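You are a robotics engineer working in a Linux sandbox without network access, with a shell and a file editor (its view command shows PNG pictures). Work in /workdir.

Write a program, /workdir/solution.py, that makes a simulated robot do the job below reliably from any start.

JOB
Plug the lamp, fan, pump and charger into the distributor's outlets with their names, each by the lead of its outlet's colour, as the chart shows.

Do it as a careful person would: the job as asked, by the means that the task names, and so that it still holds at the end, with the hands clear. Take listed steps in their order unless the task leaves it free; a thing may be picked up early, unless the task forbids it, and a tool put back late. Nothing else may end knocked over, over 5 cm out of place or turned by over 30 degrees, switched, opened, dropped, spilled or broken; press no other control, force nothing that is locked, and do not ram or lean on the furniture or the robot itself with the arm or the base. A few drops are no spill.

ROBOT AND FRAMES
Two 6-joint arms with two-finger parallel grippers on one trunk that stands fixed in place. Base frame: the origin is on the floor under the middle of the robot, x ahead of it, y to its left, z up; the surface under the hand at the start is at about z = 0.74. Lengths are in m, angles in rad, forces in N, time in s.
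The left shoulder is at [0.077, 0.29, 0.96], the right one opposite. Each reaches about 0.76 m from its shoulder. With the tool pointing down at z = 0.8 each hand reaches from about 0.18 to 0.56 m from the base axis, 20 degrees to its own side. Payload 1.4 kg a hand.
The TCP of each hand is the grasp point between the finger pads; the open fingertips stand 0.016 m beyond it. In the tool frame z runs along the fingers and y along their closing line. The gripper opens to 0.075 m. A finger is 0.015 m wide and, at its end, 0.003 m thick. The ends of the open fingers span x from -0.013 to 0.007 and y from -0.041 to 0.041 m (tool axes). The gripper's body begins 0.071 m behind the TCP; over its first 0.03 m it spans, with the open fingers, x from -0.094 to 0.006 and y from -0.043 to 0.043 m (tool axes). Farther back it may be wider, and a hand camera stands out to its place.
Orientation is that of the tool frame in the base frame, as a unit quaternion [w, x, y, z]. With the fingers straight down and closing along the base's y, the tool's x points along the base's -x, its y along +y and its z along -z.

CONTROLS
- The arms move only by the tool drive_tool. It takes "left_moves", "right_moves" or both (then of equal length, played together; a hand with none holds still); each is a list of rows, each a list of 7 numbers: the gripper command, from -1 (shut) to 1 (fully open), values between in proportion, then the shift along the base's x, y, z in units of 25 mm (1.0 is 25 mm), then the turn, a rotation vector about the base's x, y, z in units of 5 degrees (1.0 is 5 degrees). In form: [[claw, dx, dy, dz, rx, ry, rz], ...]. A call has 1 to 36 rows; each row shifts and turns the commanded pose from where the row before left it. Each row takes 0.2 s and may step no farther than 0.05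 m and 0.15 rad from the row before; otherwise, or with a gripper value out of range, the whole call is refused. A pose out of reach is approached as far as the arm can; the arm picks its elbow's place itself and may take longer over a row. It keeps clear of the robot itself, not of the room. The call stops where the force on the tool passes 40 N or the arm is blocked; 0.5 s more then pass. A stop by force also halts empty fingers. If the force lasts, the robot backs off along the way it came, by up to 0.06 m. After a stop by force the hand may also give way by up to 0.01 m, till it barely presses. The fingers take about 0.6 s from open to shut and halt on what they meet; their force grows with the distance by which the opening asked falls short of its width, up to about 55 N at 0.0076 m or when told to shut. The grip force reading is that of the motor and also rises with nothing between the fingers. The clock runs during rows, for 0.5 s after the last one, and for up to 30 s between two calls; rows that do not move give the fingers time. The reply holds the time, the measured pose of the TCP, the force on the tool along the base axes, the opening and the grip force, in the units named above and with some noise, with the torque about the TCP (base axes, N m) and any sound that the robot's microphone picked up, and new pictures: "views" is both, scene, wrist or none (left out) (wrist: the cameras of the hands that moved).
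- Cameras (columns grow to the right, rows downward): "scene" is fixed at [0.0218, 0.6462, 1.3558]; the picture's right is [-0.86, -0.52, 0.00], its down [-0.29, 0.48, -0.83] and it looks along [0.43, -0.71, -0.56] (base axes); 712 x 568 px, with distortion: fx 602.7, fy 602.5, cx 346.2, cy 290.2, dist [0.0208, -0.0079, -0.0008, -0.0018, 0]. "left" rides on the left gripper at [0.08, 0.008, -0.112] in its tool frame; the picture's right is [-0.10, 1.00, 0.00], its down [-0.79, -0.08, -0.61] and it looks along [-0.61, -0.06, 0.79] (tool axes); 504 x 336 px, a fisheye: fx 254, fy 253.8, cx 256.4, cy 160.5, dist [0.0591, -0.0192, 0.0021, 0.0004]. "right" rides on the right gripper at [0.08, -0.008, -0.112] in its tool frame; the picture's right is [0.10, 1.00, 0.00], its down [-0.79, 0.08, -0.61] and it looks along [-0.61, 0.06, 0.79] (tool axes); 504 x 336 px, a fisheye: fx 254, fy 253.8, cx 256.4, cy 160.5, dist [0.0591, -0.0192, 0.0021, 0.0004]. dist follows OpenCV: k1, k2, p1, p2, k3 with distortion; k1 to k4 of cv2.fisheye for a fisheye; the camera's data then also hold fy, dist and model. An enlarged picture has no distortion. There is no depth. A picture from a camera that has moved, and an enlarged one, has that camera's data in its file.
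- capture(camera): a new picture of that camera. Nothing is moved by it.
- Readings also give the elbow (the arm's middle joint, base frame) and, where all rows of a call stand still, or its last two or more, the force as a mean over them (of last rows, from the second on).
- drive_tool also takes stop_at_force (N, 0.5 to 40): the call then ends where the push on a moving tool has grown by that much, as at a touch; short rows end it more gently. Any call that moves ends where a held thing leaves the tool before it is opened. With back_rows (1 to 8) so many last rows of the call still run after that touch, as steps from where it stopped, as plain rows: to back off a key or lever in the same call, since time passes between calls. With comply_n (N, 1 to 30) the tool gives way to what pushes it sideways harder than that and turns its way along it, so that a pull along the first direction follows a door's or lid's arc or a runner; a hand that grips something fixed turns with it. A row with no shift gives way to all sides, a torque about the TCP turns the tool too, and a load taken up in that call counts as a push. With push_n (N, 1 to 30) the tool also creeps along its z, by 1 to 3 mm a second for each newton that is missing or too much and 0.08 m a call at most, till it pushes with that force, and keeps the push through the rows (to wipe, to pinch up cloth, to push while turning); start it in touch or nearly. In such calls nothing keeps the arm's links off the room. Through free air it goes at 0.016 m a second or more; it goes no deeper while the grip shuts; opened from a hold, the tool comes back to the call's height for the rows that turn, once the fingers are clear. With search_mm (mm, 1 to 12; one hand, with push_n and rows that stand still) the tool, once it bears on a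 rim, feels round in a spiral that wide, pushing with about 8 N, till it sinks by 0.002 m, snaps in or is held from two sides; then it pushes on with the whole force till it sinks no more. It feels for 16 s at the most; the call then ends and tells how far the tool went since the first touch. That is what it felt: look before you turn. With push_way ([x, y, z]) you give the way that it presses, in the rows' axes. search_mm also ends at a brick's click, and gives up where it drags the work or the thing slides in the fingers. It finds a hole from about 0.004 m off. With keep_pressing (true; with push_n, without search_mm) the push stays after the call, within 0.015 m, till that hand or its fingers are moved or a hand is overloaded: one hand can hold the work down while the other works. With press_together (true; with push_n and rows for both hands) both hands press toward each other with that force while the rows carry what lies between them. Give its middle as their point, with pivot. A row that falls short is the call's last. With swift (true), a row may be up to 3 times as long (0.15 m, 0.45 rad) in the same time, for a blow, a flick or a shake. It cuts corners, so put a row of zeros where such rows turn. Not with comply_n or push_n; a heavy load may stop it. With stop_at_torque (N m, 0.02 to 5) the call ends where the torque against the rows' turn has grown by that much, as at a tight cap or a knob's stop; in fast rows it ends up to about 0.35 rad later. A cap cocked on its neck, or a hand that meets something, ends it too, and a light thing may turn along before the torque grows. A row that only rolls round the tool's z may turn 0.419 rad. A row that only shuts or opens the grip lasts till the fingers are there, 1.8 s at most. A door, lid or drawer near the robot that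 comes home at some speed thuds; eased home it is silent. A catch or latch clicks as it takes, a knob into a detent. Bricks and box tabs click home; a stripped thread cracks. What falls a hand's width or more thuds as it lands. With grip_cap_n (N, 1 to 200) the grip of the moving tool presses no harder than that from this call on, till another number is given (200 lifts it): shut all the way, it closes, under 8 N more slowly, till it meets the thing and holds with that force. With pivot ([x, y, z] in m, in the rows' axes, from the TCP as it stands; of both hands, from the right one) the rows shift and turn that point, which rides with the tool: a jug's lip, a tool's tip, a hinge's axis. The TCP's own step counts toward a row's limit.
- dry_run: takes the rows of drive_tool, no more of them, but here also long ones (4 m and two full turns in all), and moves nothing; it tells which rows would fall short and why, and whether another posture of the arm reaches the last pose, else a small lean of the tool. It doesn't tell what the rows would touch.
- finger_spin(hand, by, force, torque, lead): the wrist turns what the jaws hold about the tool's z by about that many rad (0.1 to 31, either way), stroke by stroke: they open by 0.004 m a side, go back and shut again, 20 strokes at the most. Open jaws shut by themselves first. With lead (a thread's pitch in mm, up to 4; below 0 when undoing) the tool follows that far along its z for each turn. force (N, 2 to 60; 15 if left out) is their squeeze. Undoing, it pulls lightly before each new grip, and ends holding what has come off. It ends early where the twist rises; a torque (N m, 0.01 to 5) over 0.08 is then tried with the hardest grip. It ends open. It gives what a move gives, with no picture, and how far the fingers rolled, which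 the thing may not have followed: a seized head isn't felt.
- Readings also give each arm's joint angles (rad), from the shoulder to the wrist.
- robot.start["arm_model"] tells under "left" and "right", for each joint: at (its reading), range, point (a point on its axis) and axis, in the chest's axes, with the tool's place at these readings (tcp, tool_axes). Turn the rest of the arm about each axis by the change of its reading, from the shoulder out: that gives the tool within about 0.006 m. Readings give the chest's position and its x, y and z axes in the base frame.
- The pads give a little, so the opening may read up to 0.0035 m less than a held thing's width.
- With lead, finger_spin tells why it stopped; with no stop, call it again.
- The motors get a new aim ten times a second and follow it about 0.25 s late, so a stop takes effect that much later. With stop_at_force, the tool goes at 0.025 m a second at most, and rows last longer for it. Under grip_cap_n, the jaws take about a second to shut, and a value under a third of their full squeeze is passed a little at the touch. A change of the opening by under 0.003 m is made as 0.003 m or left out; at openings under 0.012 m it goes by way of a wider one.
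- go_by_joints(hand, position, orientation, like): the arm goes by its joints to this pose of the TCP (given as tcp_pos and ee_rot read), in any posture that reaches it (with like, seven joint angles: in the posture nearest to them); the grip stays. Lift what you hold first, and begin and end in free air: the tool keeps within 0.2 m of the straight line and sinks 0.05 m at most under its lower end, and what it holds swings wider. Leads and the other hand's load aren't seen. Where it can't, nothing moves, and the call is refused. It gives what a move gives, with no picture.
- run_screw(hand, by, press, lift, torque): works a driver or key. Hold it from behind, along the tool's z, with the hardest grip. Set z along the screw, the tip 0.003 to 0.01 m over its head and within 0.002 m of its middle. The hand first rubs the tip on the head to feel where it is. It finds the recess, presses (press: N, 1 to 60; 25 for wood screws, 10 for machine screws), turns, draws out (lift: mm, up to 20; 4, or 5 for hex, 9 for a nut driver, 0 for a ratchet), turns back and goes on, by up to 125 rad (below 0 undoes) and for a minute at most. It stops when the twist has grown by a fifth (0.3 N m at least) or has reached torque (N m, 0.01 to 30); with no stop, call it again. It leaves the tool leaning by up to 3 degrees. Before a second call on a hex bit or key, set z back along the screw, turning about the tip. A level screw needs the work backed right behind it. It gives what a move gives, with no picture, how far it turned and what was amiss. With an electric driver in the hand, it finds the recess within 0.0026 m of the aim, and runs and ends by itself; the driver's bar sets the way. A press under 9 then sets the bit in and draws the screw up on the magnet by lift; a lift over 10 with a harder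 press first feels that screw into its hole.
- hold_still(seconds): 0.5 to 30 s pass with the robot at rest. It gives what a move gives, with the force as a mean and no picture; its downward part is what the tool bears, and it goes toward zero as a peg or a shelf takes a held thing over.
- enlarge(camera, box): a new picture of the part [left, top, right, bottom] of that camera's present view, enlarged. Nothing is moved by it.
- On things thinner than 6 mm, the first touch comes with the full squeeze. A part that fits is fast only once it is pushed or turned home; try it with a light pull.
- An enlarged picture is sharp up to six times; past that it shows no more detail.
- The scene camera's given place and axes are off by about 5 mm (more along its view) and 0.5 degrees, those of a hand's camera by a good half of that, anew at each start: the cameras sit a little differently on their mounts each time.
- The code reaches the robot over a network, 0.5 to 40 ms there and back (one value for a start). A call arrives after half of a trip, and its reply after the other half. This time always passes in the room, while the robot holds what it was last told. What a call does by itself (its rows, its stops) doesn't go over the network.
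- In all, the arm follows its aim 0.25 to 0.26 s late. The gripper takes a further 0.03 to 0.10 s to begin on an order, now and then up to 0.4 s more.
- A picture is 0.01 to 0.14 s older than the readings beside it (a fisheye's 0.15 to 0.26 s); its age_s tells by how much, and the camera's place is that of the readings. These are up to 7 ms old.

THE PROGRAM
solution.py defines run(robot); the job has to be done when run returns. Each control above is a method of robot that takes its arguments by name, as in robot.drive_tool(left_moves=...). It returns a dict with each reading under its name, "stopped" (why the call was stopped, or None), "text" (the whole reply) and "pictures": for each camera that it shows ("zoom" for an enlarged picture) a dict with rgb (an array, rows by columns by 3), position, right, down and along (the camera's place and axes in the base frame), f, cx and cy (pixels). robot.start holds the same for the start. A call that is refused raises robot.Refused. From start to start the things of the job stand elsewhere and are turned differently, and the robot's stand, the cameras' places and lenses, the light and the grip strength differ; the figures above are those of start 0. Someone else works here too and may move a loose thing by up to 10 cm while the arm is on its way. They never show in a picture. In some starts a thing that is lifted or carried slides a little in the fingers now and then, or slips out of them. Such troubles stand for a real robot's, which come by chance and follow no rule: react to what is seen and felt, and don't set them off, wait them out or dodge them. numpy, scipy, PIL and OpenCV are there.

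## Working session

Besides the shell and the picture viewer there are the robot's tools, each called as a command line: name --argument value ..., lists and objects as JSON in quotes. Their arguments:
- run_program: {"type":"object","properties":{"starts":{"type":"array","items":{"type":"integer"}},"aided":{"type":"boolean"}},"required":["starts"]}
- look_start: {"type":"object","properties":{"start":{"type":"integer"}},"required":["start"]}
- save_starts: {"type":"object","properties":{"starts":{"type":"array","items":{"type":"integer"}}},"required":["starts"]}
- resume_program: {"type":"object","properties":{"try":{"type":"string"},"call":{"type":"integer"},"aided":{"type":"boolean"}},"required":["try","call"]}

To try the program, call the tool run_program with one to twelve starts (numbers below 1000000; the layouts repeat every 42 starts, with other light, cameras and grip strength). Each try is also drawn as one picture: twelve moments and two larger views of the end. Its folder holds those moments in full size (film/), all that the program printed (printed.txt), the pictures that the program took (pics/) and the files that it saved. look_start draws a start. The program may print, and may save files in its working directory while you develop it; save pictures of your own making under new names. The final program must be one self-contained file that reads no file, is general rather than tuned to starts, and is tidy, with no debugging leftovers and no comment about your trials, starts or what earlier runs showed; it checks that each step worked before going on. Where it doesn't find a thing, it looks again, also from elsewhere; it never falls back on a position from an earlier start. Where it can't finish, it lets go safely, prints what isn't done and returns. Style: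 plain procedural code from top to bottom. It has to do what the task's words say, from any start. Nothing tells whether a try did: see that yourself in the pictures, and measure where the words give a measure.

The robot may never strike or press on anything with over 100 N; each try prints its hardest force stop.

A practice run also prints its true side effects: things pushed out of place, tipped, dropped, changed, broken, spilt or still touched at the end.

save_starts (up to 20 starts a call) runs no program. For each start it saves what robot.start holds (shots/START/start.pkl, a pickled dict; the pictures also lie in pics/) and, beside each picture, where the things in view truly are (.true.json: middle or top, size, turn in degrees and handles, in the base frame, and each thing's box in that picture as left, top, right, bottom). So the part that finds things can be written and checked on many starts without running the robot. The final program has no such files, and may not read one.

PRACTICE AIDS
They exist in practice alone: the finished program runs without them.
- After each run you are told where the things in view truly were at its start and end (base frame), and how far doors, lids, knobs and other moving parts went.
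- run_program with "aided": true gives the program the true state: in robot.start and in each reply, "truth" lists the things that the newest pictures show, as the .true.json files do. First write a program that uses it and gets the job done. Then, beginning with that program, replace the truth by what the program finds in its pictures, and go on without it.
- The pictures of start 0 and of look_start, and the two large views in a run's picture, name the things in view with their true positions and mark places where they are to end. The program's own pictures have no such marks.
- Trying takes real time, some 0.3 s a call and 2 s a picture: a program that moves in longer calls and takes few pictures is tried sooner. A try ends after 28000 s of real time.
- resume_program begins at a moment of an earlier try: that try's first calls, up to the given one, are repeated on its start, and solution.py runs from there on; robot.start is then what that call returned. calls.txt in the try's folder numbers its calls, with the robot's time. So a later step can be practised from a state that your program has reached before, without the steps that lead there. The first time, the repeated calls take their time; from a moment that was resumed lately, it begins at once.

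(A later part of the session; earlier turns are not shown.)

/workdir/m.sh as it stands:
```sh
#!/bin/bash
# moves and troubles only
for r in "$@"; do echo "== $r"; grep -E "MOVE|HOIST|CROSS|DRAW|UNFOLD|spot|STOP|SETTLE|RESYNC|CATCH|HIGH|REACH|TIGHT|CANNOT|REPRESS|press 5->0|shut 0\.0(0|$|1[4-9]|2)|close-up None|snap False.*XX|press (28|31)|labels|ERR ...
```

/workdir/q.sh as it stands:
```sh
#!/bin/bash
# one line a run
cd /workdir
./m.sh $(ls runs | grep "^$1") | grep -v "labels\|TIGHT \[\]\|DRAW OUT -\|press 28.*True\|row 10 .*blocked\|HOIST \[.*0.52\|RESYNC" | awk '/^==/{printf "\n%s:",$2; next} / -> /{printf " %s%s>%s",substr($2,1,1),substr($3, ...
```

```bash
cd /workdir; ./q.sh 028
```

```text
028_start65: rr>-0.02 rr>-0.29 lg>-0.06 lg>-0.06 lg>0.17 rb>-0.17 rb>0.02 ry>0.06 ly>0.29
028_start67: [43.1 Xyellow/red] lg>-0.06 lg>0.17 [191.8 Xyellow/red] lb>-0.17 rb>0.02 ry>0.06 ly>0.29 rr>-0.02 rr>-0.29
028_start69: [41.9 Xyellow/red] rg>-0.06 lg>0.17 [183.9 Xyellow/red] lb>-0.17 lb>0.02 [333.1 Xyellow/red] ry>0.06 ly>0.29 rr>-0.02 rr>-0.29
028_start70: [41.8 Xgreen/blue Xblue/green] lg>-0.06 lg>0.17 lb>-0.17 [227.8 STOP left row 7 (left hand): the held ] [227.8 spot False] lb>0.02 [260.1 close-up None] lb>-0.17 lb>-0.17 [335.6 close-up None] lb>None [381.7 spot (-80,-120,7.0 h68)] [404.2 Xblue/red] rb>0.02 [415.6 close-up None] [429.4 Xyellow/blue Xblue/yellow CR] lb>0.02 [443.4 close-up None] [464.2 Xyellow/blue Xblue/yellow CR] rb>-0.17 [475.5 close-up None] [493.6 Xblue/red] rb>0.02 [524.5 shut 0.0182] [540.0 Xyellow/blue Xblue/yellow CR] lb>0.02 [552.5 close-up None] [599.3 Xyellow/blue Xblue/yellow CR] rb>-0.17 [619.5 close-up None]
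028_start71: [42.9 Xred/yellow] rb>-0.17 rb>0.02 lg>-0.06 lg>0.17 ry>0.06 ly>0.29 rr>-0.02 rr>-0.29
028_start72: lg>-0.06 lg>0.17 [159.0 CANNOT insert False] [162.2 spot (-80,180,7.0 h45)] lg>0.17 rr>-0.02 rr>-0.29 [386.8 REPRESS] lb>-0.17 rb>0.02 ry>0.06 [567.0 HOIST [-0.1 0.35 0.47] 1.4 0] ly>0.29
028_start73: lg>-0.06 lg>0.17 lb>-0.17 rb>0.02 [326.6 press 5->0] ry>0.06 ly>0.29 rr>-0.02 rr>-0.29
028_start74: rr>-0.02 rr>-0.29 lg>-0.06 lg>0.17 rb>-0.17 rb>0.02 [455.7 REPRESS] ry>0.06 [512.4 HOIST [-0.1 0.35 0.47] 1.4 0.5] ly>0.29
028_start76: [42.5 Xyellow/red] lg>-0.06 [103.4 REPRESS] lg>0.17 rr>-0.02 rr>-0.29 rb>-0.17 rb>0.02 ry>0.06 ly>0.29
028_start77: lg>-0.06 lg>0.17 rr>-0.02 rr>-0.29 rb>-0.17 rbU>-0.17 rb>0.02 ly>0.06 [603.6 shut 0.0] ry>0.06 [652.6 HOIST [-0.1 0.35 0.47] 1.4 0.5] ly>0.29
028_start78: rr>-0.02 [93.0 press 5->0] rr>-0.29 lg>-0.06 lg>0.17 rb>-0.17 rb>0.02 ry>0.06 ly>0.06 ly>0.29
028_start79: [41.1 Xred/green Xgreen/red Xr] lr>-0.02 rr>-0.29 [187.6 Xyellow/green Xgreen/yellow] rg>-0.06 lg>None [283.3 shut 0.0029] [285.3 spot (-110,180,7.0 h45)] [289.8 CATCH UP left [ 0.141 0.092 0.01 -0.01] lg>None [338.7 shut 0.0142] [340.8 spot (-80,180,7.0 h45)] lg>0.17 [422.1 Xyellow/blue] ly>0.06 ly>0.29 rb>-0.17 lb>0.02 lr>-0.02 rr>-0.29

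Not done: the yellow lead is not fully plugged into its outlet.
Not done: the yellow lead is not fully plugged into its device.
Not done: the blue lead is not fully plugged into its outlet.
Not done: the blue lead is not fully plugged into its device.
Not done: the red lead is not fully plugged into its outlet.
Not done: the red lead is not fully plugged into its device.
```

```bash
cd /workdir && ls && wc -l src/*.py && cat build.sh
```

```text
build.sh
cal1.pkl
cal1.py
cal2.pkl
cal2.py
cal3.py
dev.py
ed.py
exp_park.py
geo.py
held.pkl
layouts.pkl
loc.py
m.sh
mont.py
old
pics
q.sh
runs
s.sh
shots
show.py
solution.py
src
src_v1
src_v2
src_v3
src_v4
src_v5
src_v6
src_v7
start0
stats.py
t1.py
t10.py
t11.py
t12.py
t13.py
t14.py
t15.py
t16.py
t17.py
t18.py
t19.py
t2.py
t20.py
t21.py
t22.py
t23.py
t24.py
t25.py
t26.py
t27.py
t28.py
t29.py
t3.py
t30.py
t31.py
t32.py
t33.py
t34.py
t4.py
t5.py
t6.py
t7.py
t8.py
t9.py
top.py
v
   150 src/a_geometry.py
   356 src/b_arms.py
   179 src/c_locate.py
   363 src/core.py
   113 src/d_station.py
   283 src/e_plugs.py
    47 src/exp1.py
    36 src/exp2.py
    37 src/exp3.py
   263 src/f_plan.py
   289 src/g_handle.py
    65 src/h_main.py
    83 src/plug.py
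    40 src/z_debug.py
  2304 total
#!/bin/bash
cd /workdir
if [ "$1" = final ]; then cat src/[a-h]_*.py | grep -v '^ *log(' > solution.py; else cat src/[a-h]_*.py src/z_debug.py > solution.py; fi
python3 -m pyflakes solution.py 2>/dev/null; python3 -c "import ast;ast.parse(open('solution.py').read())"; wc -l solution.py
```

```bash
cd /workdir && cat src/h_main.py
```

```text
# ---------------------------------------------------------------- the job

def make_move(job, move, loose, pics):
    """Picks a plug up, then plugs it in or lays it down. Tells whether a loose plug was picked up."""
    hand, socket = move["hand"], move["socket"]
    log(job, f"MOVE {hand} {COLOURS[move['plug']['colour']]}{'-UNPLUG' * bool(socket and socket['done'])} {brief(move['plug']['pose'])} -> {socket and socket['y']} style {np.round(list(move['style'].values()), 3).tolist()} roll {move.get('roll')} cost {move['cost']:.2f}")
    if socket:
        socket["roll"] = move["roll"]
    unplugs = socket and socket["done"]
    held = unplug(job, move) if unplugs else pick(job, move)
    if held is not None and socket:
        if insert(job, move, held):
            let_go(job, hand, back=0.03, views="wrist")
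            confirm(job, hand, socket, move["style"]["lean"])
        if socket["done"]:
            return not unplugs
        socket["failures"].append((hand, move["style"]["lean"]))
    job["misses"].append(move)
    if held is not None:
        spot = choose_spot(job, move, loose, pics) if holds(job, hand, cord=True) else None
        log(job, f"   spot {spot is not None and brief(spot)}")
        lay_down(job, move, spot)
    return held is not None


def check_sockets(job):
    """Looks at every socket once more, since handling one lead can tug at another."""
    for socket in sorted(job["sockets"], key=lambda s: s["y"]):
        way = min(ways_in(job, [socket]), key=lambda way: way_cost(job, way), default=None)
        if way:
            socket["roll"] = way["roll"]
            if hover(job, way["hand"], socket, way["lean"]):
                confirm(job, way["hand"], socket, way["lean"])


def unfinished(job):
    return [socket for socket in job["sockets"] if socket["redo"] or not socket["done"]]


def plug_in_all(job):
    job["tight"] = tight_ways(job)
    log(job, f"TIGHT {job['tight']}")
    for _ in range(45):
        loose, pics = survey(job)
        move = choose_move(job, loose, pics)
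        fruitless = move is None or not make_move(job, move, loose, pics)
        job["setbacks"] += fruitless
        if not unfinished(job) or (fruitless and job["setbacks"] % 8 == 0):
            check_sockets(job)
        if not unfinished(job) or job["setbacks"] >= MOST_SETBACKS:
            return


def run(robot):
    job = {"robot": robot, "reply": robot.start, "bench": shifted(np.eye(4), -1, 0, -TABLE_Z),
           "sockets": [], "misses": [], "close_ups": [], "crossings": set(), "tight": [], "setbacks": 0}
    job.update({hand: arm_from_start(robot.start, hand) for hand in HANDS})
    if not (find_station(job) and read_labels(job)):
        print("Not done: the distributor and the labels could not be made out, so nothing is plugged in.")
    else:
        plug_in_all(job)
    for hand in HANDS:
        park(job, hand)
    for socket in unfinished(job):
        print(f"Not done: the {COLOURS[socket['colour']]} lead is not fully plugged into its {socket['kind']}.")
```

```bash
cd /workdir && cat src/a_geometry.py src/b_arms.py
```

```text
"""Plugs each device into the distributor's outlet of the same name, by the lead of that outlet's colour.

Poses are 4 x 4 matrices in the bench frame unless said otherwise: its origin is on the table under the
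middle of the distributor's face, x runs into the sockets, y to the left and z up. A plug's own x runs
from the middle of its body to its pin.
"""
import itertools

import cv2
import numpy as np
from scipy.optimize import linear_sum_assignment
from scipy.spatial.transform import Rotation

HANDS = ("left", "right")
COLOURS = ("yellow", "blue", "red", "green")
WHITE, METAL = 4, 5
TABLE_Z, TABLE_EDGE = 0.74, -0.235
SOCKET_Z, TOP_Z = 0.036, 0.0522
OUTLET_YS, DEVICE_YS = (0.06, 0.02, -0.02, -0.06), (0.29, 0.17, -0.17, -0.29)
OUTLET_LABEL, DEVICE_LABEL = (0.0142, 0.0372, 0.0143), (0.0184, 0.0503, 0.0187)  # x, width, depth
PIN_TIP, BODY_FRONT, HALF_WIDTH = 0.026, 0.016, 0.007
JOINTS = [0, 1, 3, 4, 5, 6]
STIFFNESS = np.array([88, 88, 88, 11, 11, 11])  # of the joints, N m per rad
FINGERTIP = np.array([0.002, 0, 0.016])
GRIP_DEPTH = 0.006  # of the fingertips, below a plug's axis
USUAL = {"twist": 0.0, "lean": 0.45, "roll": 0.0, "along": -0.008}  # a style of grasp, against the plug's axes
HOVER = 0.07
STAND_OFF = -0.08  # where a held plug is looked at, clear of the ring of its own colour
MOST_SETBACKS = 24
REST = np.zeros(6)


# ---------------------------------------------------------------- poses and cameras

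def frame(rot, pos):
    pose = np.eye(4)
    pose[:3, :3], pose[:3, 3] = rot, pos
    return pose


def inverse(pose):
    return frame(pose[:3, :3].T, -pose[:3, :3].T @ pose[:3, 3])


def apply(pose, points):
    return np.asarray(points) @ pose[:3, :3].T + pose[:3, 3]


def turn(vector):
    return cv2.Rodrigues(np.asarray(vector, float))[0]


def turn_vector(rot):
    return Rotation.from_matrix(rot).as_rotvec()


def nudged(pose, change, about=None):
    """The pose turned by change[:3] about a point (its own origin if none) and shifted by change[3:]."""
    about = pose[:3, 3] if about is None else about
    rot = turn(change[:3])
    return frame(rot, about - rot @ about + change[3:]) @ pose


def shifted(pose, x=0.0, y=0.0, z=0.0):
    return frame(pose[:3, :3], pose[:3, 3] + [x, y, z])


def level_pose(pos, heading):
    return frame(turn([0, 0, heading]), pos)


def heading_of(pose):
    return np.arctan2(pose[1, 0], pose[0, 0])


def distance(a, b):
    return np.linalg.norm(a[:3, 3] - b[:3, 3])


def wrapped(angle):
    return (angle + np.pi) % (2 * np.pi) - np.pi


def difference(goal, pose):
    return np.r_[turn_vector(goal[:3, :3] @ pose[:3, :3].T), goal[:3, 3] - pose[:3, 3]]


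def tool_pose(pos, heading, lean):
    """Fingers down and leaning ahead by lean; the side away from the camera faces heading."""
    return frame(turn([0, 0, heading]) @ turn([0, np.pi - lean, 0]), pos)


def camera_pose(pic):
    axes = np.array([pic["right"], pic["down"], pic["along"]]).T
    return frame(Rotation.from_matrix(axes).as_matrix(), pic["position"])


def pixels(pic, points):
    """Where points given in the camera's own axes lie in its picture."""
    dist = pic.get("dist")
    if pic.get("model") == "fisheye":
        radius = np.hypot(points[..., 0], points[..., 1]) + 1e-9
        angle = np.arctan2(radius, points[..., 2])
        scale = angle * np.polyval(np.r_[dist[::-1], 1], angle ** 2) / radius
        x, y = points[..., 0] * scale, points[..., 1] * scale
    else:
        depth = np.maximum(points[..., 2], 1e-4)
        x, y = points[..., 0] / depth, points[..., 1] / depth
        if dist is not None:
            r2 = np.minimum(x * x + y * y, 1.5)
            scale = 1 + dist[0] * r2 + dist[1] * r2 ** 2 + dist[4] * r2 ** 3
            x, y = (x * scale + 2 * dist[2] * x * y + dist[3] * (r2 + 2 * x * x),
                    y * scale + dist[2] * (r2 + 2 * y * y) + 2 * dist[3] * x * y)
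    return np.stack([pic["f"] * x + pic["cx"], pic.get("fy", pic["f"]) * y + pic["cy"]], -1)


def project(pic, camera, points):
    return pixels(pic, apply(inverse(camera), points))


def sight_line(pic, pose):
    return (pose - pic["camera"])[:3, 3] / distance(pose, pic["camera"])


def sample(image, uv):
    uv = np.clip(uv, -1e4, 1e4).astype(np.float32)
    return cv2.remap(image, uv[..., 0], uv[..., 1], cv2.INTER_LINEAR)


def ramp(value, zero, one):
    return np.clip((value - zero) / (one - zero), 0, 1)


def colour_maps(rgb, close=False):
    """How much each pixel looks yellow, blue, red, green and white, from 0 to 1.

    A sheen makes yellow as pale as plywood, so pale yellow counts only in a close view.
    """
    image = cv2.GaussianBlur(rgb.astype(np.float32), (0, 0), 0.7) + 8
    red, green, blue = image.transpose(2, 0, 1)
    r, b = np.log(red / green), np.log(blue / green)
    pale, full = (-0.2, -0.45) if close else (-0.5, -0.8)
    return np.stack([
        ramp(b, pale, full) * ramp(r, -0.2, -0.05) * ramp(r, 0.36, 0.26) * ramp(green - blue, 25, 50),
        ramp((blue - green) * b ** 2, 5, 9),
        ramp(r + np.minimum(b, 0), 0.12, 0.35) * ramp(b, -0.55, -0.35) * ramp(red - green, 18, 40),
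        ramp(b, 0, -0.15) * ramp(r, -0.2, -0.4) * ramp(green - red, 18, 35),
        ramp(image.min(2), 50, 110) * ramp(np.hypot(r, b), 0.3, 0.18)], -1)


# ---------------------------------------------------------------- the arms and their errors

def forward(arm, joints):
    """The tool's pose in the base frame and its Jacobian (turn, then shift)."""
    pose, axes, points = np.eye(4), [], []
    for axis, point, angle in zip(arm["axes"], arm["points"], joints - arm["at"]):
        axes.append(pose[:3, :3] @ axis)
        points.append(apply(pose, point))
        rot = turn(axis * angle)
        pose = pose @ frame(rot, point - rot @ point)
    pose = pose @ arm["tool"]
    axes = np.array(axes)
    return pose, np.r_[axes.T, np.cross(axes, pose[:3, 3] - np.array(points)).T]


def arm_from_start(start, hand):
    model = start["arm_model"][hand]
    chest = frame(np.array(start["chest axes"]).T, start["chest position"])
    axes = np.array(model["axis"])[JOINTS] @ chest[:3, :3].T
    tool = chest @ frame(Rotation.from_matrix(np.array(model["tool_axes"]).T).as_matrix(), model["tcp"])
    return {"axes": axes / np.linalg.norm(axes, axis=1, keepdims=True),
            "points": apply(chest, np.array(model["point"])[JOINTS]),
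            "at": np.array(model["at"])[JOINTS], "range": np.array(model["range"])[JOINTS], "tool": tool,
            "side": 1 if hand == "left" else -1, "command": tool, "grip": 1.0, "parked": False,
            "sightings": [], "middle": 0.0, "snapped": False}


def solve_joints(arm, goal, joints=None):
    """The joint angles for a pose in the base frame, or None."""
    if joints is None:
        foot, joints = arm["points"][0], arm["at"].copy()
        swing = np.arctan2(*(goal[:3, 3] - foot)[1::-1]) - np.arctan2(*(arm["tool"][:3, 3] - foot)[1::-1])
        roll = heading_of(goal) - heading_of(arm["tool"]) - swing
        joints[0] += swing * np.sign(arm["axes"][0, 2])
        joints[5] = wrapped(joints[5] + roll * np.sign(arm["axes"][5, 2]))
    for _ in range(14):
        pose, jacobian = forward(arm, joints)
        miss = difference(goal, pose)
        if np.abs(miss).max() < 1e-4:
            return joints
        step = np.linalg.solve(jacobian.T @ jacobian + 1e-5 * np.eye(6), jacobian.T @ miss)
        joints = joints + step * min(1, 0.6 / np.abs(step).max())
    return None


def read_pose(job, hand):
    w, x, y, z = job["reply"][hand + "_ee_rot"]
    return frame(Rotation.from_quat([x, y, z, w]).as_matrix(), job["reply"][hand + "_tcp_pos"])


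def read_joints(job, hand):
    return np.array(job["reply"][hand + "_joint angles"])[JOINTS]


def error_basis(job, hand, joints):
    """How errors of the joints, of the tool's seat and of the arm's foot move the tool."""
    pose, jacobian = forward(job[hand], joints)
    both = np.kron(np.eye(2), job["bench"][:3, :3])
    return np.c_[both @ jacobian * [0.016, 0.012, 0.012, 0.035, 0.035, 0.035],
                 both @ np.kron(np.diag([0.008, 0.003]), pose[:3, :3]),
                 np.diag([0.004, 0.004, 0.015, 0.008, 0.008, 0.006])]


def error_covariance(a, b):
    apart = ((a["joints"][:, None] - b["joints"][None]) ** 2).sum(2)
    wide = np.kron(np.exp(-apart / 0.8), np.diag([0.008] * 3 + [0.0015] * 3) ** 2)
    near = np.kron(np.exp(-apart / 0.01), np.diag([0.004] * 3 + [0.0007] * 3) ** 2)
    play = np.kron(np.eye(len(apart)), np.diag([0.003] * 3 + [0.0005] * 3) ** 2) if a is b else 0
    return a["basis"] @ b["basis"].T + wide + near + play


def learn_errors(job, hand):
    """Fits a Gaussian process to how the hand's sighted poses differ from their readings."""
    seen = job[hand]["sightings"]
    past = {"joints": np.array([s["joints"] for s in seen]),
            "basis": np.concatenate([error_basis(job, hand, s["joints"]) for s in seen])}
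    among = error_covariance(past, past)
    for i, sighting in enumerate(seen):
        among[6 * i:6 * i + 6, 6 * i:6 * i + 6] += sighting["cov"]
    past["inverse"] = np.linalg.inv(among)
    past["weights"] = past["inverse"] @ np.concatenate(
        [difference(s["pose"], job["bench"] @ s["reading"]) for s in seen])
    job[hand]["past"] = past


def expected_error(job, hand, joints):
    """The tool's true pose less its reading at this posture, and the covariance of that."""
    here = {"joints": joints[None], "basis": error_basis(job, hand, joints)}
    prior, past = error_covariance(here, here), job[hand].get("past")
    if past is None:
        return np.zeros(6), prior
    across = error_covariance(past, here)
    return across.T @ past["weights"], prior - across.T @ past["inverse"] @ across


def present_error(job, hand):
    return expected_error(job, hand, read_joints(job, hand))[0]


def true_pose(job, hand, error):
    return nudged(job["bench"] @ read_pose(job, hand), error)


def reading_for(job, goal, error):
    return inverse(job["bench"]) @ nudged(goal, -error)


def posture(job, hand, goal, planning=False, ease=0.025):
    """The joint angles at which the tool truly has this pose; None near their limits or with the arm stretched.

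    A plan keeps more in reserve, so that it still holds when things turn out to lie a little differently.
    """
    arm, reading = job[hand], reading_for(job, goal, REST)
    joints = solve_joints(arm, reading) if np.linalg.norm(reading[:2, 3] - arm["points"][0, :2]) < 0.75 else None
    if joints is not None:
        joints = solve_joints(arm, reading_for(job, goal, expected_error(job, hand, joints)[0]), joints)
    if joints is None or np.minimum(joints - arm["range"][:, 0], arm["range"][:, 1] - joints).min() < 0.08 * planning:
        return None
    return joints if np.linalg.svd(forward(arm, joints)[1], compute_uv=False)[-1] > ease + 0.02 * planning else None


def hand_points(opening):
    """Points on the outside of the fingers, the gripper's body and its camera, in the tool's axes."""
    depth = np.arange(-0.016, 0.101, 0.006)
    knots = (-0.016, 0, 0.02, 0.04, 0.055, 0.1)
    front = np.interp(depth, knots, (-0.004, -0.015, -0.03, -0.052, -0.09, -0.094))
    side = opening / 2 + np.interp(depth, knots, (0.004, 0.008, 0.014, 0.025, 0.03, 0.035))
    inner = np.full_like(depth, opening / 2)
    gripper = [np.stack([x, y, -depth], 1) for x in np.linspace(front, 0.008, 4) for y in (-side, -inner, inner, side)]
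    return np.concatenate(gripper + [list(itertools.product((0.065, 0.11), (-0.025, 0, 0.025), (-0.1, -0.14)))])


def collides(job, tool, opening, margin):
    """Whether the hand would touch a box, a board, a seated plug, the robot's stand or things beside the work place."""
    boxes = [(0, -0.092, 0.092, TOP_Z), (0.045, -0.345, 0.345, 0.14), (-1, 0.52, 1, 0.08)]
    boxes += [(0, y - 0.027, y + 0.027, TOP_Z) for y in DEVICE_YS]
    boxes += [(-0.042, s["y"] - HALF_WIDTH, s["y"] + HALF_WIDTH, SOCKET_Z + HALF_WIDTH) for s in job["sockets"] if s["done"]]
    points = apply(tool, hand_points(opening))
    x, y, z = points.T
    in_base = apply(inverse(job["bench"]), points)
    return ((abs(in_base) < np.array([0.162, 0.432, 0.89]) + margin).all(1).any()
            or any(((x > front - margin) & (y > right - margin) & (y < left + margin) & (z < top + margin)).any()
                   for front, right, left, top in boxes))


# ---------------------------------------------------------------- moving

def row_for(arm, step):
    return [arm["grip"], *(step[3:] / 0.025).tolist(), *(np.degrees(step[:3]) / 5).tolist()]


def drive(job, hand, commands, rest=2, **options):
    """Takes the commanded pose through these poses (base frame). Tells whether nothing stopped it."""
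    arm, steps = job[hand], []
    for command in commands:
        change = difference(command, arm["command"])
        count = int(max(np.linalg.norm(change[:3]) / 0.145, np.linalg.norm(change[3:]) / 0.048)) + 1
        steps += [change / count] * count
        arm["command"] = command
    rows = [row_for(arm, step) for step in steps + [REST] * rest]
    while rows:
        part, rows = rows[:36], rows[36:]
        job["reply"] = job["robot"].drive_tool(**{hand + "_moves": part}, **({} if rows else options))
        log(job, "".join("   REACH " + l[:200] for l in job["reply"]["text"].splitlines() if "out of reach" in l))
        if job["reply"]["stopped"]:
            log(job, f"   STOP {hand}: {job['reply']['stopped']}")
            arm["command"] = read_pose(job, hand)
            return False
    return True


def glide(job, hand, command, pace=0.02, **options):
    """Moves the commanded pose along a straight line, by at most pace a row."""
    start = job[hand]["command"]
    change = difference(command, start)
    count = int(np.linalg.norm(change[3:]) / pace) + 1
    return drive(job, hand, [nudged(start, change * (i + 1) / count) for i in range(count)], **options)


def settle(job, hand, reading, tolerance, pace=0.02):
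    """In free air, shifts the command until the tool reads as wanted."""
    for attempt, most in enumerate((np.inf, 0.025, 0.012, 0.008, 0.008)):
        miss = difference(reading, read_pose(job, hand))
        if np.linalg.norm(miss[3:]) < tolerance and np.linalg.norm(miss[:3]) < 15 * tolerance:
            break
        if np.linalg.norm(miss[3:]) > most:
            log(job, f"   SETTLE failed {attempt} {np.round(miss[3:] * 1e3, 1)}")
            return False
        if not glide(job, hand, nudged(job[hand]["command"], miss * (0.7 if attempt else 1)), pace, rest=1):
            return False
        if "out of reach" in job["reply"]["text"]:
            job[hand]["command"] = read_pose(job, hand)
    return True


def swing(job, hand, joints, bow=0.0, lift=0.0, **options):
    """Goes to a posture along a line that bows away from the sockets and upward; more slowly with a lead in the hand."""
    arm = job[hand]
    start = read_joints(job, hand)
    first, last = forward(arm, start)[0], forward(arm, joints)[0]
    if np.linalg.norm(difference(arm["command"], first) * [0.2, 0.2, 0.2, 1, 1, 1]) > 0.02:
        log(job, f"   RESYNC {hand} {np.round(difference(arm['command'], first), 3)}")
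        arm["command"] = first
    count = int(max((distance(last, first) + bow + 2 * lift) / 0.035, np.abs(joints - start).max() / 0.13)
                * (1.6 if arm["grip"] == -1 else 1)) + 2
    for height in (lift, lift + 0.03, lift + 0.06):
        path = []
        for share in np.arange(1, count + 1) / count:
            arch = abs(np.sin(np.pi * share))
            place = (first + share * (last - first))[:3, 3] - bow * arch * job["bench"][0, :3] + [0, 0, height * arch ** 0.5]
            path.append(frame(forward(arm, start + share * (joints - start))[0][:3, :3], place))
        if not any(collides(job, job["bench"] @ pose, 0.03, 0.012) for pose in path[1:-2]):
            break
    arm["parked"] = False
    return drive(job, hand, path, **options) and (distance(read_pose(job, hand), last) < 0.025 or catch_up(job, hand, last))


def catch_up(job, hand, reading):
    """After a way that the arm could not quite follow, goes straight for its end."""
    log(job, f"   CATCH UP {hand} {np.round(difference(reading, read_pose(job, hand)), 3)} {[l[:150] for l in job['reply']['text'].splitlines() if 'reach' in l]}")
    miss = difference(reading, read_pose(job, hand))
    return glide(job, hand, nudged(job[hand]["command"], miss)) and distance(read_pose(job, hand), reading) < 0.025


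def unfold(job, hand, reading):
    """Where a straight way is barred, raises the hand and lets the robot find its own way. Tells whether it got there."""
    log(job, f"   UNFOLD {hand}")
    arm = job[hand]
    arm["command"] = read_pose(job, hand)
    glide(job, hand, shifted(arm["command"], z=max(TABLE_Z + 0.24 - arm["command"][2, 3], 0)))
    try:
        job["reply"] = job["robot"].go_by_joints(
            hand=hand, position=reading[:3, 3].tolist(), like=np.insert(solve_joints(arm, reading), 2, 0).tolist(),
            orientation=np.roll(Rotation.from_matrix(reading[:3, :3]).as_quat(), 1).tolist())
    except job["robot"].Refused:
        return False
    arm["command"] = read_pose(job, hand)
    return distance(arm["command"], reading) < 0.03


def park(job, hand):
    """Draws the hand back to its own side, high above the table."""
    arm = job[hand]
    if not arm["parked"]:
        pose = tool_pose([0.195, 0.405 * arm["side"], TABLE_Z + 0.24], 0.6 * arm["side"], 0.1)
        arm["parked"] = swing(job, hand, solve_joints(arm, pose), rest=0) or unfold(job, hand, pose)


def other(hand):
    return HANDS[1 - HANDS.index(hand)]


def travel(job, hand, goal, **options):
    """Takes the tool to a pose above the bench, with the other hand out of the way."""
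    joints = posture(job, hand, goal)
    if joints is None:
        return False
    park(job, other(hand))
    return swing(job, hand, joints, **options)


def rehearse(job, hand, goals):
    """Asks the robot whether the arm could go through these poses; nothing moves."""
    arm, postures = job[hand], [posture(job, hand, goal) for goal in goals]
    if any(joints is None for joints in postures):
        return False
    poses = [forward(arm, joints)[0] for joints in (*np.linspace(read_joints(job, hand), postures[0], 6), *postures[1:])]
    rows = [row_for(arm, difference(after, pose)) for pose, after in zip(poses, poses[1:])]
    return "fall short" not in job["robot"].dry_run(**{hand + "_moves": rows})["text"]


def seated_pose(socket):
    return frame(turn([socket["roll"], 0, 0]), [-BODY_FRONT, socket["y"], SOCKET_Z])


def anchor_of(job, colour):
    """The seated plug of a lead that is begun, or None."""
    return next((seated_pose(s) for s in job["sockets"] if s["colour"] == colour and s["done"]), None)


def leads_over(job, colour):
    """The loose leads that were last seen to lie across this one."""
    return [top for top, under in job["crossings"] if under == colour]


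def wraps(start, goal, anchor):
    """Whether a plug that goes from start to goal sweeps its pin across the way to its seated mate."""
    bearings = [np.arctan2(*(apply(anchor, [-0.045, 0, 0]) - pose[:3, 3])[1::-1]) for pose in (start, goal)]
    first = wrapped(bearings[0] - heading_of(start))
    return first * (first + wrapped(bearings[1] - bearings[0]) - wrapped(heading_of(goal) - heading_of(start))) < 0


def hoist(job, hand, tool, y):
    """Lifts the held end of a lead above this place along the bench, so high that the lead hangs free of all else."""
    for most, z, tilt, spin in itertools.product((0.35, 0.27), (0.52, 0.47), (0.8, 1.1, 0.5, 1.4), (0, 0.5, -0.5)):
        place = np.array([-0.1, np.clip(y, -0.27, most), z])
        axis = np.cross(place - apply(job["bench"], job[hand]["points"][0]), [0, 0, 1])
        top = frame(turn(tilt * axis / np.linalg.norm(axis)) @ turn([0, 0, spin]) @ tool[:3, :3], place)
        if posture(job, hand, top, True) is not None and rehearse(job, hand, [top]):
            log(job, f"   HOIST {np.round(top[:3, 3], 3)} {tilt} {spin}")
            return travel(job, hand, top, rest=8)
    log(job, "   HOIST none")
    return True


def draw_out(job, move, place, tool):
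    """The tool's pose at which a begun lead is drawn out straight, so that no fold of it stays before an open socket.

    None if there is no such socket between its two, or if the lead is straight as it is.
    """
    hand, anchor = move["hand"], anchor_of(job, move["plug"]["colour"])
    if anchor is None or not move["socket"] or distance(move["plug"]["pose"], anchor) > 0.33:
        return None
    if not any((s["y"] - anchor[1, 3]) * (s["y"] - move["socket"]["y"]) < 0 and not s["done"] for s in job["sockets"]):
        return None
    side = np.sign(place[1, 3] - anchor[1, 3])
    for (x, aside), heading in itertools.product(((-0.17, 0.32), (-0.13, 0.34), (-0.2, 0.28), (-0.13, 0.3)), (0.6, 1.0, 0.2)):
        shift = [x, anchor[1, 3] + side * aside, 0.12] - place[:3, 3]
        pose = nudged(tool, np.r_[0, 0, side * heading, shift], place[:3, 3])
        if posture(job, hand, pose, True) is not None and rehearse(job, hand, [pose, tool]):
            log(job, f"   DRAW OUT {x} {aside} {heading}")
            return pose
    log(job, "   DRAW OUT none")
    return None


def carry(job, move, place, tool, **options):
    """Takes the held plug to a place: clear of the row of sockets, or high up where its cord could wind round it.

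    A lead to be hoisted goes straight up, then to a lead's length from the place, and is laid out on the way down.
    """
    hand, start, anchor = move["hand"], move["plug"]["pose"], anchor_of(job, move["plug"]["colour"])
    if move.pop("hoist", False):
        ends = [socket["y"] for socket in open_sockets(job, move["plug"]["colour"])]
        side = np.sign(np.mean(ends) - move["socket"]["y"] if move["socket"] else start[1, 3] - place[1, 3])
        stops = [start[1, 3], place[1, 3] + 0.36 * side]
        return (all(hoist(job, hand, tool, y) for y in stops[int(abs(stops[1] - stops[0]) < 0.1):])
                and travel(job, hand, tool, lift=0.02, **options))
    lift = 0.12 if anchor is not None and wraps(start, place, anchor) else 0
    log(job, "   HIGH carry" * bool(lift))
    bow = np.clip((start[0, 3] + place[0, 3]) / 2 + 0.15, 0, 0.1) * ramp(abs(start[1, 3] - place[1, 3]), 0.05, 0.25)
    straight = draw_out(job, move, place, tool)
    if straight is not None:
        return travel(job, hand, straight, lift=lift) and travel(job, hand, tool, **options)
    return travel(job, hand, tool, bow=0 if lift else bow, lift=lift, **options)


def set_opening(job, hand, width):
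    job[hand]["grip"] = float(np.clip(width / 0.0375 - 1, -1, 1))


def holds(job, hand, cord=False):
    """Whether the shut fingers have a plug's body between them or, if that counts too, a cord."""
    return (0.0004 if cord else 0.0108) < job["reply"][hand + "_grip_width"] < 0.0148
```

```bash
cd /workdir && cat src/f_plan.py
```

```text
# ---------------------------------------------------------------- choosing what to do next

def grasp_pose(plug, style):
    """The tool's pose with its fingertips on both sides of the plug or of its lead."""
    pitch = -np.arcsin(plug[2, 0]) * (abs(plug[2, 0]) > 0.2)
    heading, roll = turn([0, 0, heading_of(plug)]), turn([style["roll"], 0, 0])
    rot = heading @ turn([0, pitch, 0]) @ roll @ tool_pose([0, 0, 0], style["twist"], style["lean"])[:3, :3]
    return frame(rot, apply(plug, [style["along"], 0, 0]) - heading @ roll @ [0, 0, grip_depth(style)] - rot @ FINGERTIP)


def grip_depth(style):
    """How far the fingertips reach past the plug's axis; less in a rolled grasp, where one of them is nearer the table."""
    return GRIP_DEPTH * (1 if by_lead(style) else 1 - abs(style["roll"]))


def least_opening(style):
    return 0.0204 + 0.024 * abs(np.sin(style["twist"])) + 0.006 * abs(style["roll"])


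def by_lead(style):
    return style["along"] < -0.02


def style_cost(style):
    return (2 * abs(np.sin(style["twist"])) + 2 * abs(style["lean"] - USUAL["lean"]) + 2.5 * abs(style["roll"])
            + (np.cos(style["twist"]) < 0) - 40 * style["along"] * by_lead(style))


def styles(twists, leans, rolls, alongs):
    return sorted((dict(zip(USUAL, values)) for values in itertools.product(twists, leans, rolls, alongs)), key=style_cost)


def can_grasp(job, hand, plug, style):
    tool = grasp_pose(plug, style)
    return (not collides(job, tool, least_opening(style) + 0.004, 0.003)
            and all(posture(job, hand, shifted(tool, z=z), True) is not None for z in (0, HOVER)))


def hold_for(lean):
    """A plug's pose in the tool's axes when it is taken for plugging in."""
    return inverse(grasp_pose(np.eye(4), dict(USUAL, lean=lean)))


def before(socket, held, x, y=0.0, z=0.0):
    """The tool's pose that puts the held plug's middle at x on the socket's axis."""
    return shifted(seated_pose(socket), x + BODY_FRONT, y, z) @ inverse(held)


def joint_give(job, hand, joints, held):
    """How far each joint's aim has to lead it for the pin to push into a socket with one newton."""
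    pose, jacobian = forward(job[hand], joints)
    way = job["bench"][0, :3]
    return jacobian.T @ np.r_[np.cross(pose[:3, :3] @ apply(held, [PIN_TIP, 0, 0]), way), way] / STIFFNESS


def can_insert(job, hand, socket, held, planning=False):
    seated = before(socket, held, -BODY_FRONT)
    joints = posture(job, hand, seated, planning, ease=0.055)
    if (joints is None or collides(job, seated, 0.014, 0.004 if planning else -0.003)
            or posture(job, hand, before(socket, held, STAND_OFF, z=0.05), planning) is None):
        return False
    pushing = joints + (26 if planning else 20) * joint_give(job, hand, joints, held)
    return bool(((pushing > job[hand]["range"][:, 0]) & (pushing < job[hand]["range"][:, 1])).all())


def roll_for(job, hand, socket, held, planning=False):
    """The least roll about the round pin with which the hand can push a plug into the socket, or None."""
    return next((roll for roll in (0, 0.2, -0.2, 0.4, -0.4, 0.55, -0.55)
                 if can_insert(job, hand, dict(socket, roll=roll), held, planning)), None)


def ways_in(job, sockets):
    """The hands, leans and rolls with which these sockets can be reached."""
    ways = []
    for socket, hand, lean in itertools.product(sockets, HANDS, (0.45, 0.55, 0.35)):
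        emptied = dict(job, sockets=[s for s in job["sockets"] if s is not socket])
        ways.append({"hand": hand, "socket": socket, "lean": lean, "roll": roll_for(emptied, hand, socket, hold_for(lean), True)})
    return [way for way in ways if way["roll"] is not None]


def way_cost(job, way):
    hand, socket, lean = way["hand"], way["socket"], way["lean"]
    return (2 * abs(way["roll"]) + 3 * socket["done"] * abs(way["roll"] - socket["roll"])
            + 0.5 * abs(socket["y"] - 0.25 * job[hand]["side"]) + 2 * ((socket["y"], hand, lean) in job["tight"])
            + sum(0.25 * (failure[0] == hand) + 0.35 * (failure == (hand, lean)) for failure in socket["failures"][-3:]))


def tight_ways(job):
    """The ways in on which, by the robot's own check, an arm comes too near its body."""
    for hand in HANDS:
        park(job, hand)
    return [(way["socket"]["y"], way["hand"], way["lean"]) for way in ways_in(job, job["sockets"]) if not rehearse(job, way["hand"], [
        before(dict(way["socket"], roll=way["roll"]), hold_for(way["lean"]), x, z=z)
        for x, z in ((STAND_OFF, 0.05), (STAND_OFF, 0), (-BODY_FRONT, 0))])]


def clutter(views, pose, xs, ys):
    """How much of a patch of the table, given in a pose's own axes, lies under leads."""
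    flat = level_pose([*pose[:2, 3], 0.004], heading_of(pose))
    points = apply(flat, [[[x, y, 0] for x in xs for y in ys]])
    return max(float(sample(maps, project(pic, pic["camera"], points)).max(2).mean()) for pic, maps in views)


def buries(job, colour, loose):
    """How much this lead, once plugged in, would lie across the other loose leads or stand in the way of their plugs."""
    left, right = sorted(s["y"] for s in job["sockets"] if s["colour"] == colour)
    arc, behind = np.linspace(0, np.pi, 40), np.linspace(0, 0.2, 21)
    lead = np.stack([-0.03 - 0.15 * abs(np.sin(arc)) ** 0.7, (left + right) / 2 + (left - right) / 2 * np.cos(arc)], 1)
    cords = [apply(p["pose"], np.outer(-behind, [1, 0, 0]))[:, :2] for p in loose if p["colour"] != colour]
    return sum((ramp(np.linalg.norm(cord[:, None] - lead, axis=2).min(1), 0.05, 0.015) * (1 - behind / 0.2) ** 2).max()
               + 0.3 * ramp(np.linalg.norm(cord[0] - lead[[0, -1]], axis=1).min(), 0.15, 0.08) for cord in cords)


def order_cost(job, plug, mate, socket, hoists):
    """A lead stays untwisted if its two plugs keep their sides and the one with the longer way goes first.

    A hoisted lead goes to its right socket first, so that its free end comes down on the left, where there is room.
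    """
    side = 1 if socket["y"] > min(s["y"] for s in open_sockets(job, plug["colour"])) else -1
    crossed = mate is not None and side * apply(inverse(plug["pose"]), mate["pose"][:3, 3])[1] > 0
    passing = 0 if mate is None else ramp(side * mate["pose"][1, 0], 0.2, 0.7)
    return 0.7 * crossed + (1.5 * (side > 0) if hoists else 3 * passing)


def direct_moves(job, plug, mate, ways, hoists):
    """The ways to take a plug straight to a socket, each with its cost."""
    moves, found = [], {}
    for way in ways:
        hand, socket, lean = way["hand"], way["socket"], way["lean"]
        if (hand, lean) not in found:
            found[hand, lean] = next((style for style in styles((0, 0.2, -0.2, 0.4, -0.4), [lean], (0, 0.3, -0.3), [USUAL["along"]])
                                      if can_grasp(job, hand, plug["pose"], style)), None)
        style = found[hand, lean]
        if style:
            cost = style_cost(style) + way_cost(job, way) + order_cost(job, plug, mate, socket, hoists)
            moves.append({"cost": cost, "hand": hand, "plug": plug, "style": style, "socket": socket, "roll": way["roll"]})
    return moves


def relay_moves(job, plug, pics):
    """The ways to pick a plug up, by its body or by its lead, only to lay it down better; each with its cost."""
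    leans, twists, rolls = (0.45, 0.15, -0.2), np.array([0, 0.3, -0.3]), (0, 0.3, -0.3, 0.5, -0.5)
    alongs = [x for x in (-0.032, -0.05) if any(colour_share(pic, plug["colour"], plug["pose"], x, 0.008, 0.008) > 0.3 for pic in pics)]
    kinds = (styles(twists, leans, rolls, [USUAL["along"]]), styles(np.pi + twists, leans, rolls, [0]),
             styles(np.r_[twists, np.pi + twists], leans, rolls[:3], alongs))
    moves = []
    for hand, kind in itertools.product(HANDS, kinds):
        style = next((style for style in kind if can_grasp(job, hand, plug["pose"], style)), None)
        if style:
            moves.append({"cost": 2.2 + 0.5 * style_cost(style) + abs(plug["pose"][1, 3] - 0.25 * job[hand]["side"]),
                          "hand": hand, "plug": plug, "style": style, "socket": None})
    return moves


def unplug_moves(job, socket):
    """The ways to take a seated plug out and put it in again, so as to lay its lead afresh."""
    plug = {"colour": socket["colour"], "pose": level_pose([-0.1, socket["y"], HALF_WIDTH], 0)}
    moves = [{"cost": 3.5 + way_cost(job, way), "hand": way["hand"], "plug": plug, "style": dict(USUAL, lean=way["lean"]),
              "socket": socket, "roll": way["roll"], "hoist": bool(open_sockets(job, socket["colour"]))}
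             for way in ways_in(job, [socket])]
    misses = misses_at(job, socket["colour"], plug["pose"])
    return [dict(move, cost=move["cost"] + sum(alike(move, miss) for miss in misses)) for move in moves]


def alike(a, b):
    return (a["hand"] == b["hand"] and by_lead(a["style"]) == by_lead(b["style"])
            and abs(a["style"]["twist"] - b["style"]["twist"]) < 1)


def barred(job, plug):
    """Whether a lead that is plugged in may lie over this one, although their places do not cross."""
    own = [socket["y"] for socket in open_sockets(job, plug["colour"])]
    sides = [[np.sign(y - np.clip(y, min(own), max(own))) for y in (plug["pose"][1, 3], a["y"], b["y"])]
             for a, b in zip(job["sockets"][::2], job["sockets"][1::2]) if a["done"] and b["done"]]
    return any(abs(sum(three)) == 3 for three in sides)


def lead_moves(job, colour, loose, pics):
    """The moves with one lead. A plug that lies free, is plain to see and leaves none among the boxes costs least."""
    own, begun = [plug for plug in loose if plug["colour"] == colour], anchor_of(job, colour) is not None
    ways, untried = ways_in(job, open_sockets(job, colour)), all(miss["plug"]["colour"] != colour for miss in job["misses"])
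    moves = [move for socket in job["sockets"] if socket["done"] and socket["colour"] == colour
             and colour in lost_colours(job, loose) for move in unplug_moves(job, socket)]
    for plug in own:
        mate = next((p for p in own if p is not plug), None)
        views = [(pic, without(pic, [plug["pose"]])) for pic in pics]
        crowded = clutter(views, plug["pose"], np.arange(-0.016, 0.006, 0.002), np.r_[0.011:0.02:0.002, -0.019:-0.01:0.002])
        misses = misses_at(job, colour, plug["pose"])
        cost = 3 * crowded + 2 * (1 - plug["shown"]) + 3 * ramp(plug["fit"], 0.55, 0.3) + 0.7 * len(misses)
        cost += 1.5 * ramp(mate["pose"][0, 3], -0.09, 0) if mate else 0
        hoists = not (begun or leads_over(job, colour)) and (mate is None or barred(job, plug))
        options = direct_moves(job, plug, mate, ways, hoists)
        if misses or min((move["cost"] for move in options), default=np.inf) > (2.2 if mate and untried else 9):
            options += relay_moves(job, plug, pics)
        moves += [dict(move, hoist=hoists, cost=move["cost"] + cost + 1.5 * sum(alike(move, miss) for miss in misses))
                  for move in options]
    return moves


def farthest_socket(job, plug):
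    return max(open_sockets(job, plug["colour"]), key=lambda socket: abs(socket["y"] - plug["pose"][1, 3]))


def wait_cost(job, colour, loose):
    """A loose lead waits while it lies under another or would bury one. Of two woven leads, the longer way waits.

    So does one that belongs wholly on the left, where the free ends of hoisted leads come down.
    """
    way = {p["colour"]: abs(farthest_socket(job, p)["y"] - p["pose"][1, 3]) for p in loose}
    tops = leads_over(job, colour)
    waits = any(colour not in leads_over(job, top) or way.get(top, 1) < way.get(colour, 1) for top in tops)
    leftmost = all(socket["y"] > 0 for socket in open_sockets(job, colour))
    return 2.5 * (buries(job, colour, loose) + leftmost) + (4 if waits else -len(tops))


def choose_move(job, loose, pics):
    """The cheapest move whose grasp is within reach. A plug to be done again comes first, then a lead that is begun."""
    ranked = [(move["cost"] - 20, move) for socket in job["sockets"] if socket["redo"] for move in unplug_moves(job, socket)]
    for colour in {socket["colour"] for socket in job["sockets"] if not socket["done"]}:
        base, weight = (wait_cost(job, colour, loose), 0.3) if anchor_of(job, colour) is None else (-5, 1)
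        ranked += [(base + weight * move["cost"], move) for move in lead_moves(job, colour, loose, pics)]
    for _, move in sorted(ranked, key=lambda item: item[0]):
        tool = grasp_pose(move["plug"]["pose"], move["style"])
        park(job, other(move["hand"]))
        if (move["socket"] and move["socket"]["done"]) or rehearse(job, move["hand"], [shifted(tool, z=HOVER), tool]):
            return move
        log(job, f"   TIGHT pick {move['hand']} {COLOURS[move['plug']['colour']]} {list(move['style'].values())}")
    return None


def spot_cost(job, plug, spot):
    """A plug is best laid down near its socket, turned so that its cord lies easy."""
    anchor = anchor_of(job, plug["colour"])
    if anchor is not None and not 0.1 < distance(spot, anchor) < 0.3:
        return np.inf
    easy = 0 if anchor is None else 0.8 * np.sign(spot[1, 3] - anchor[1, 3])
    return ((1.5 if anchor is None else 3) * abs(spot[1, 3] - farthest_socket(job, plug)["y"]) + 0.4 * abs(heading_of(spot) - easy)
            + 0.5 * distance(spot, plug["pose"]) + len(misses_at(job, plug["colour"], spot)))


def choose_spot(job, move, loose, pics):
    """A free place to lay down what is held, from which a hand can take the plug to a socket."""
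    plug, hand = move["plug"], move["hand"]
    ways = [way for way in ways_in(job, [farthest_socket(job, plug)]) if way["lean"] == USUAL["lean"]]
    takers = {way["hand"] for way in ways if abs(way["roll"]) == min(abs(w["roll"]) for w in ways)}
    views = [(pic, without(pic, [plug["pose"]])) for pic in pics]
    spots = []
    for x, y, heading in itertools.product((-0.08, -0.11, -0.14), np.arange(-0.33, 0.34, 0.03), np.arange(-4, 5) * 0.4):
        spot = level_pose([x, y, HALF_WIDTH], heading)
        cost = spot_cost(job, plug, spot) + 3 * abs(x + 0.11)
        if cost < np.inf and all(distance(spot, other_plug["pose"]) > 0.055 for other_plug in loose if other_plug is not plug):
            spots.append((cost + 6 * clutter(views, spot, np.arange(-0.03, 0.031, 0.005), np.arange(-0.028, 0.03, 0.004)), spot))
    fallback = None
    for _, spot in sorted(spots, key=lambda item: item[0]):
        if can_grasp(job, hand, spot, move["style"]):
            nearby = [nudged(spot, np.array([0, 0, 0.25, 0, 0.02, 0]) * side) for side in (-1, 1)]
            if any(all(can_grasp(job, taker, pose, USUAL) for pose in nearby) for taker in takers):
                return spot
            if fallback is None or abs(spot[1, 3]) + abs(heading_of(spot)) < abs(fallback[1, 3]) + abs(heading_of(fallback)):
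                fallback = spot
    return fallback
```

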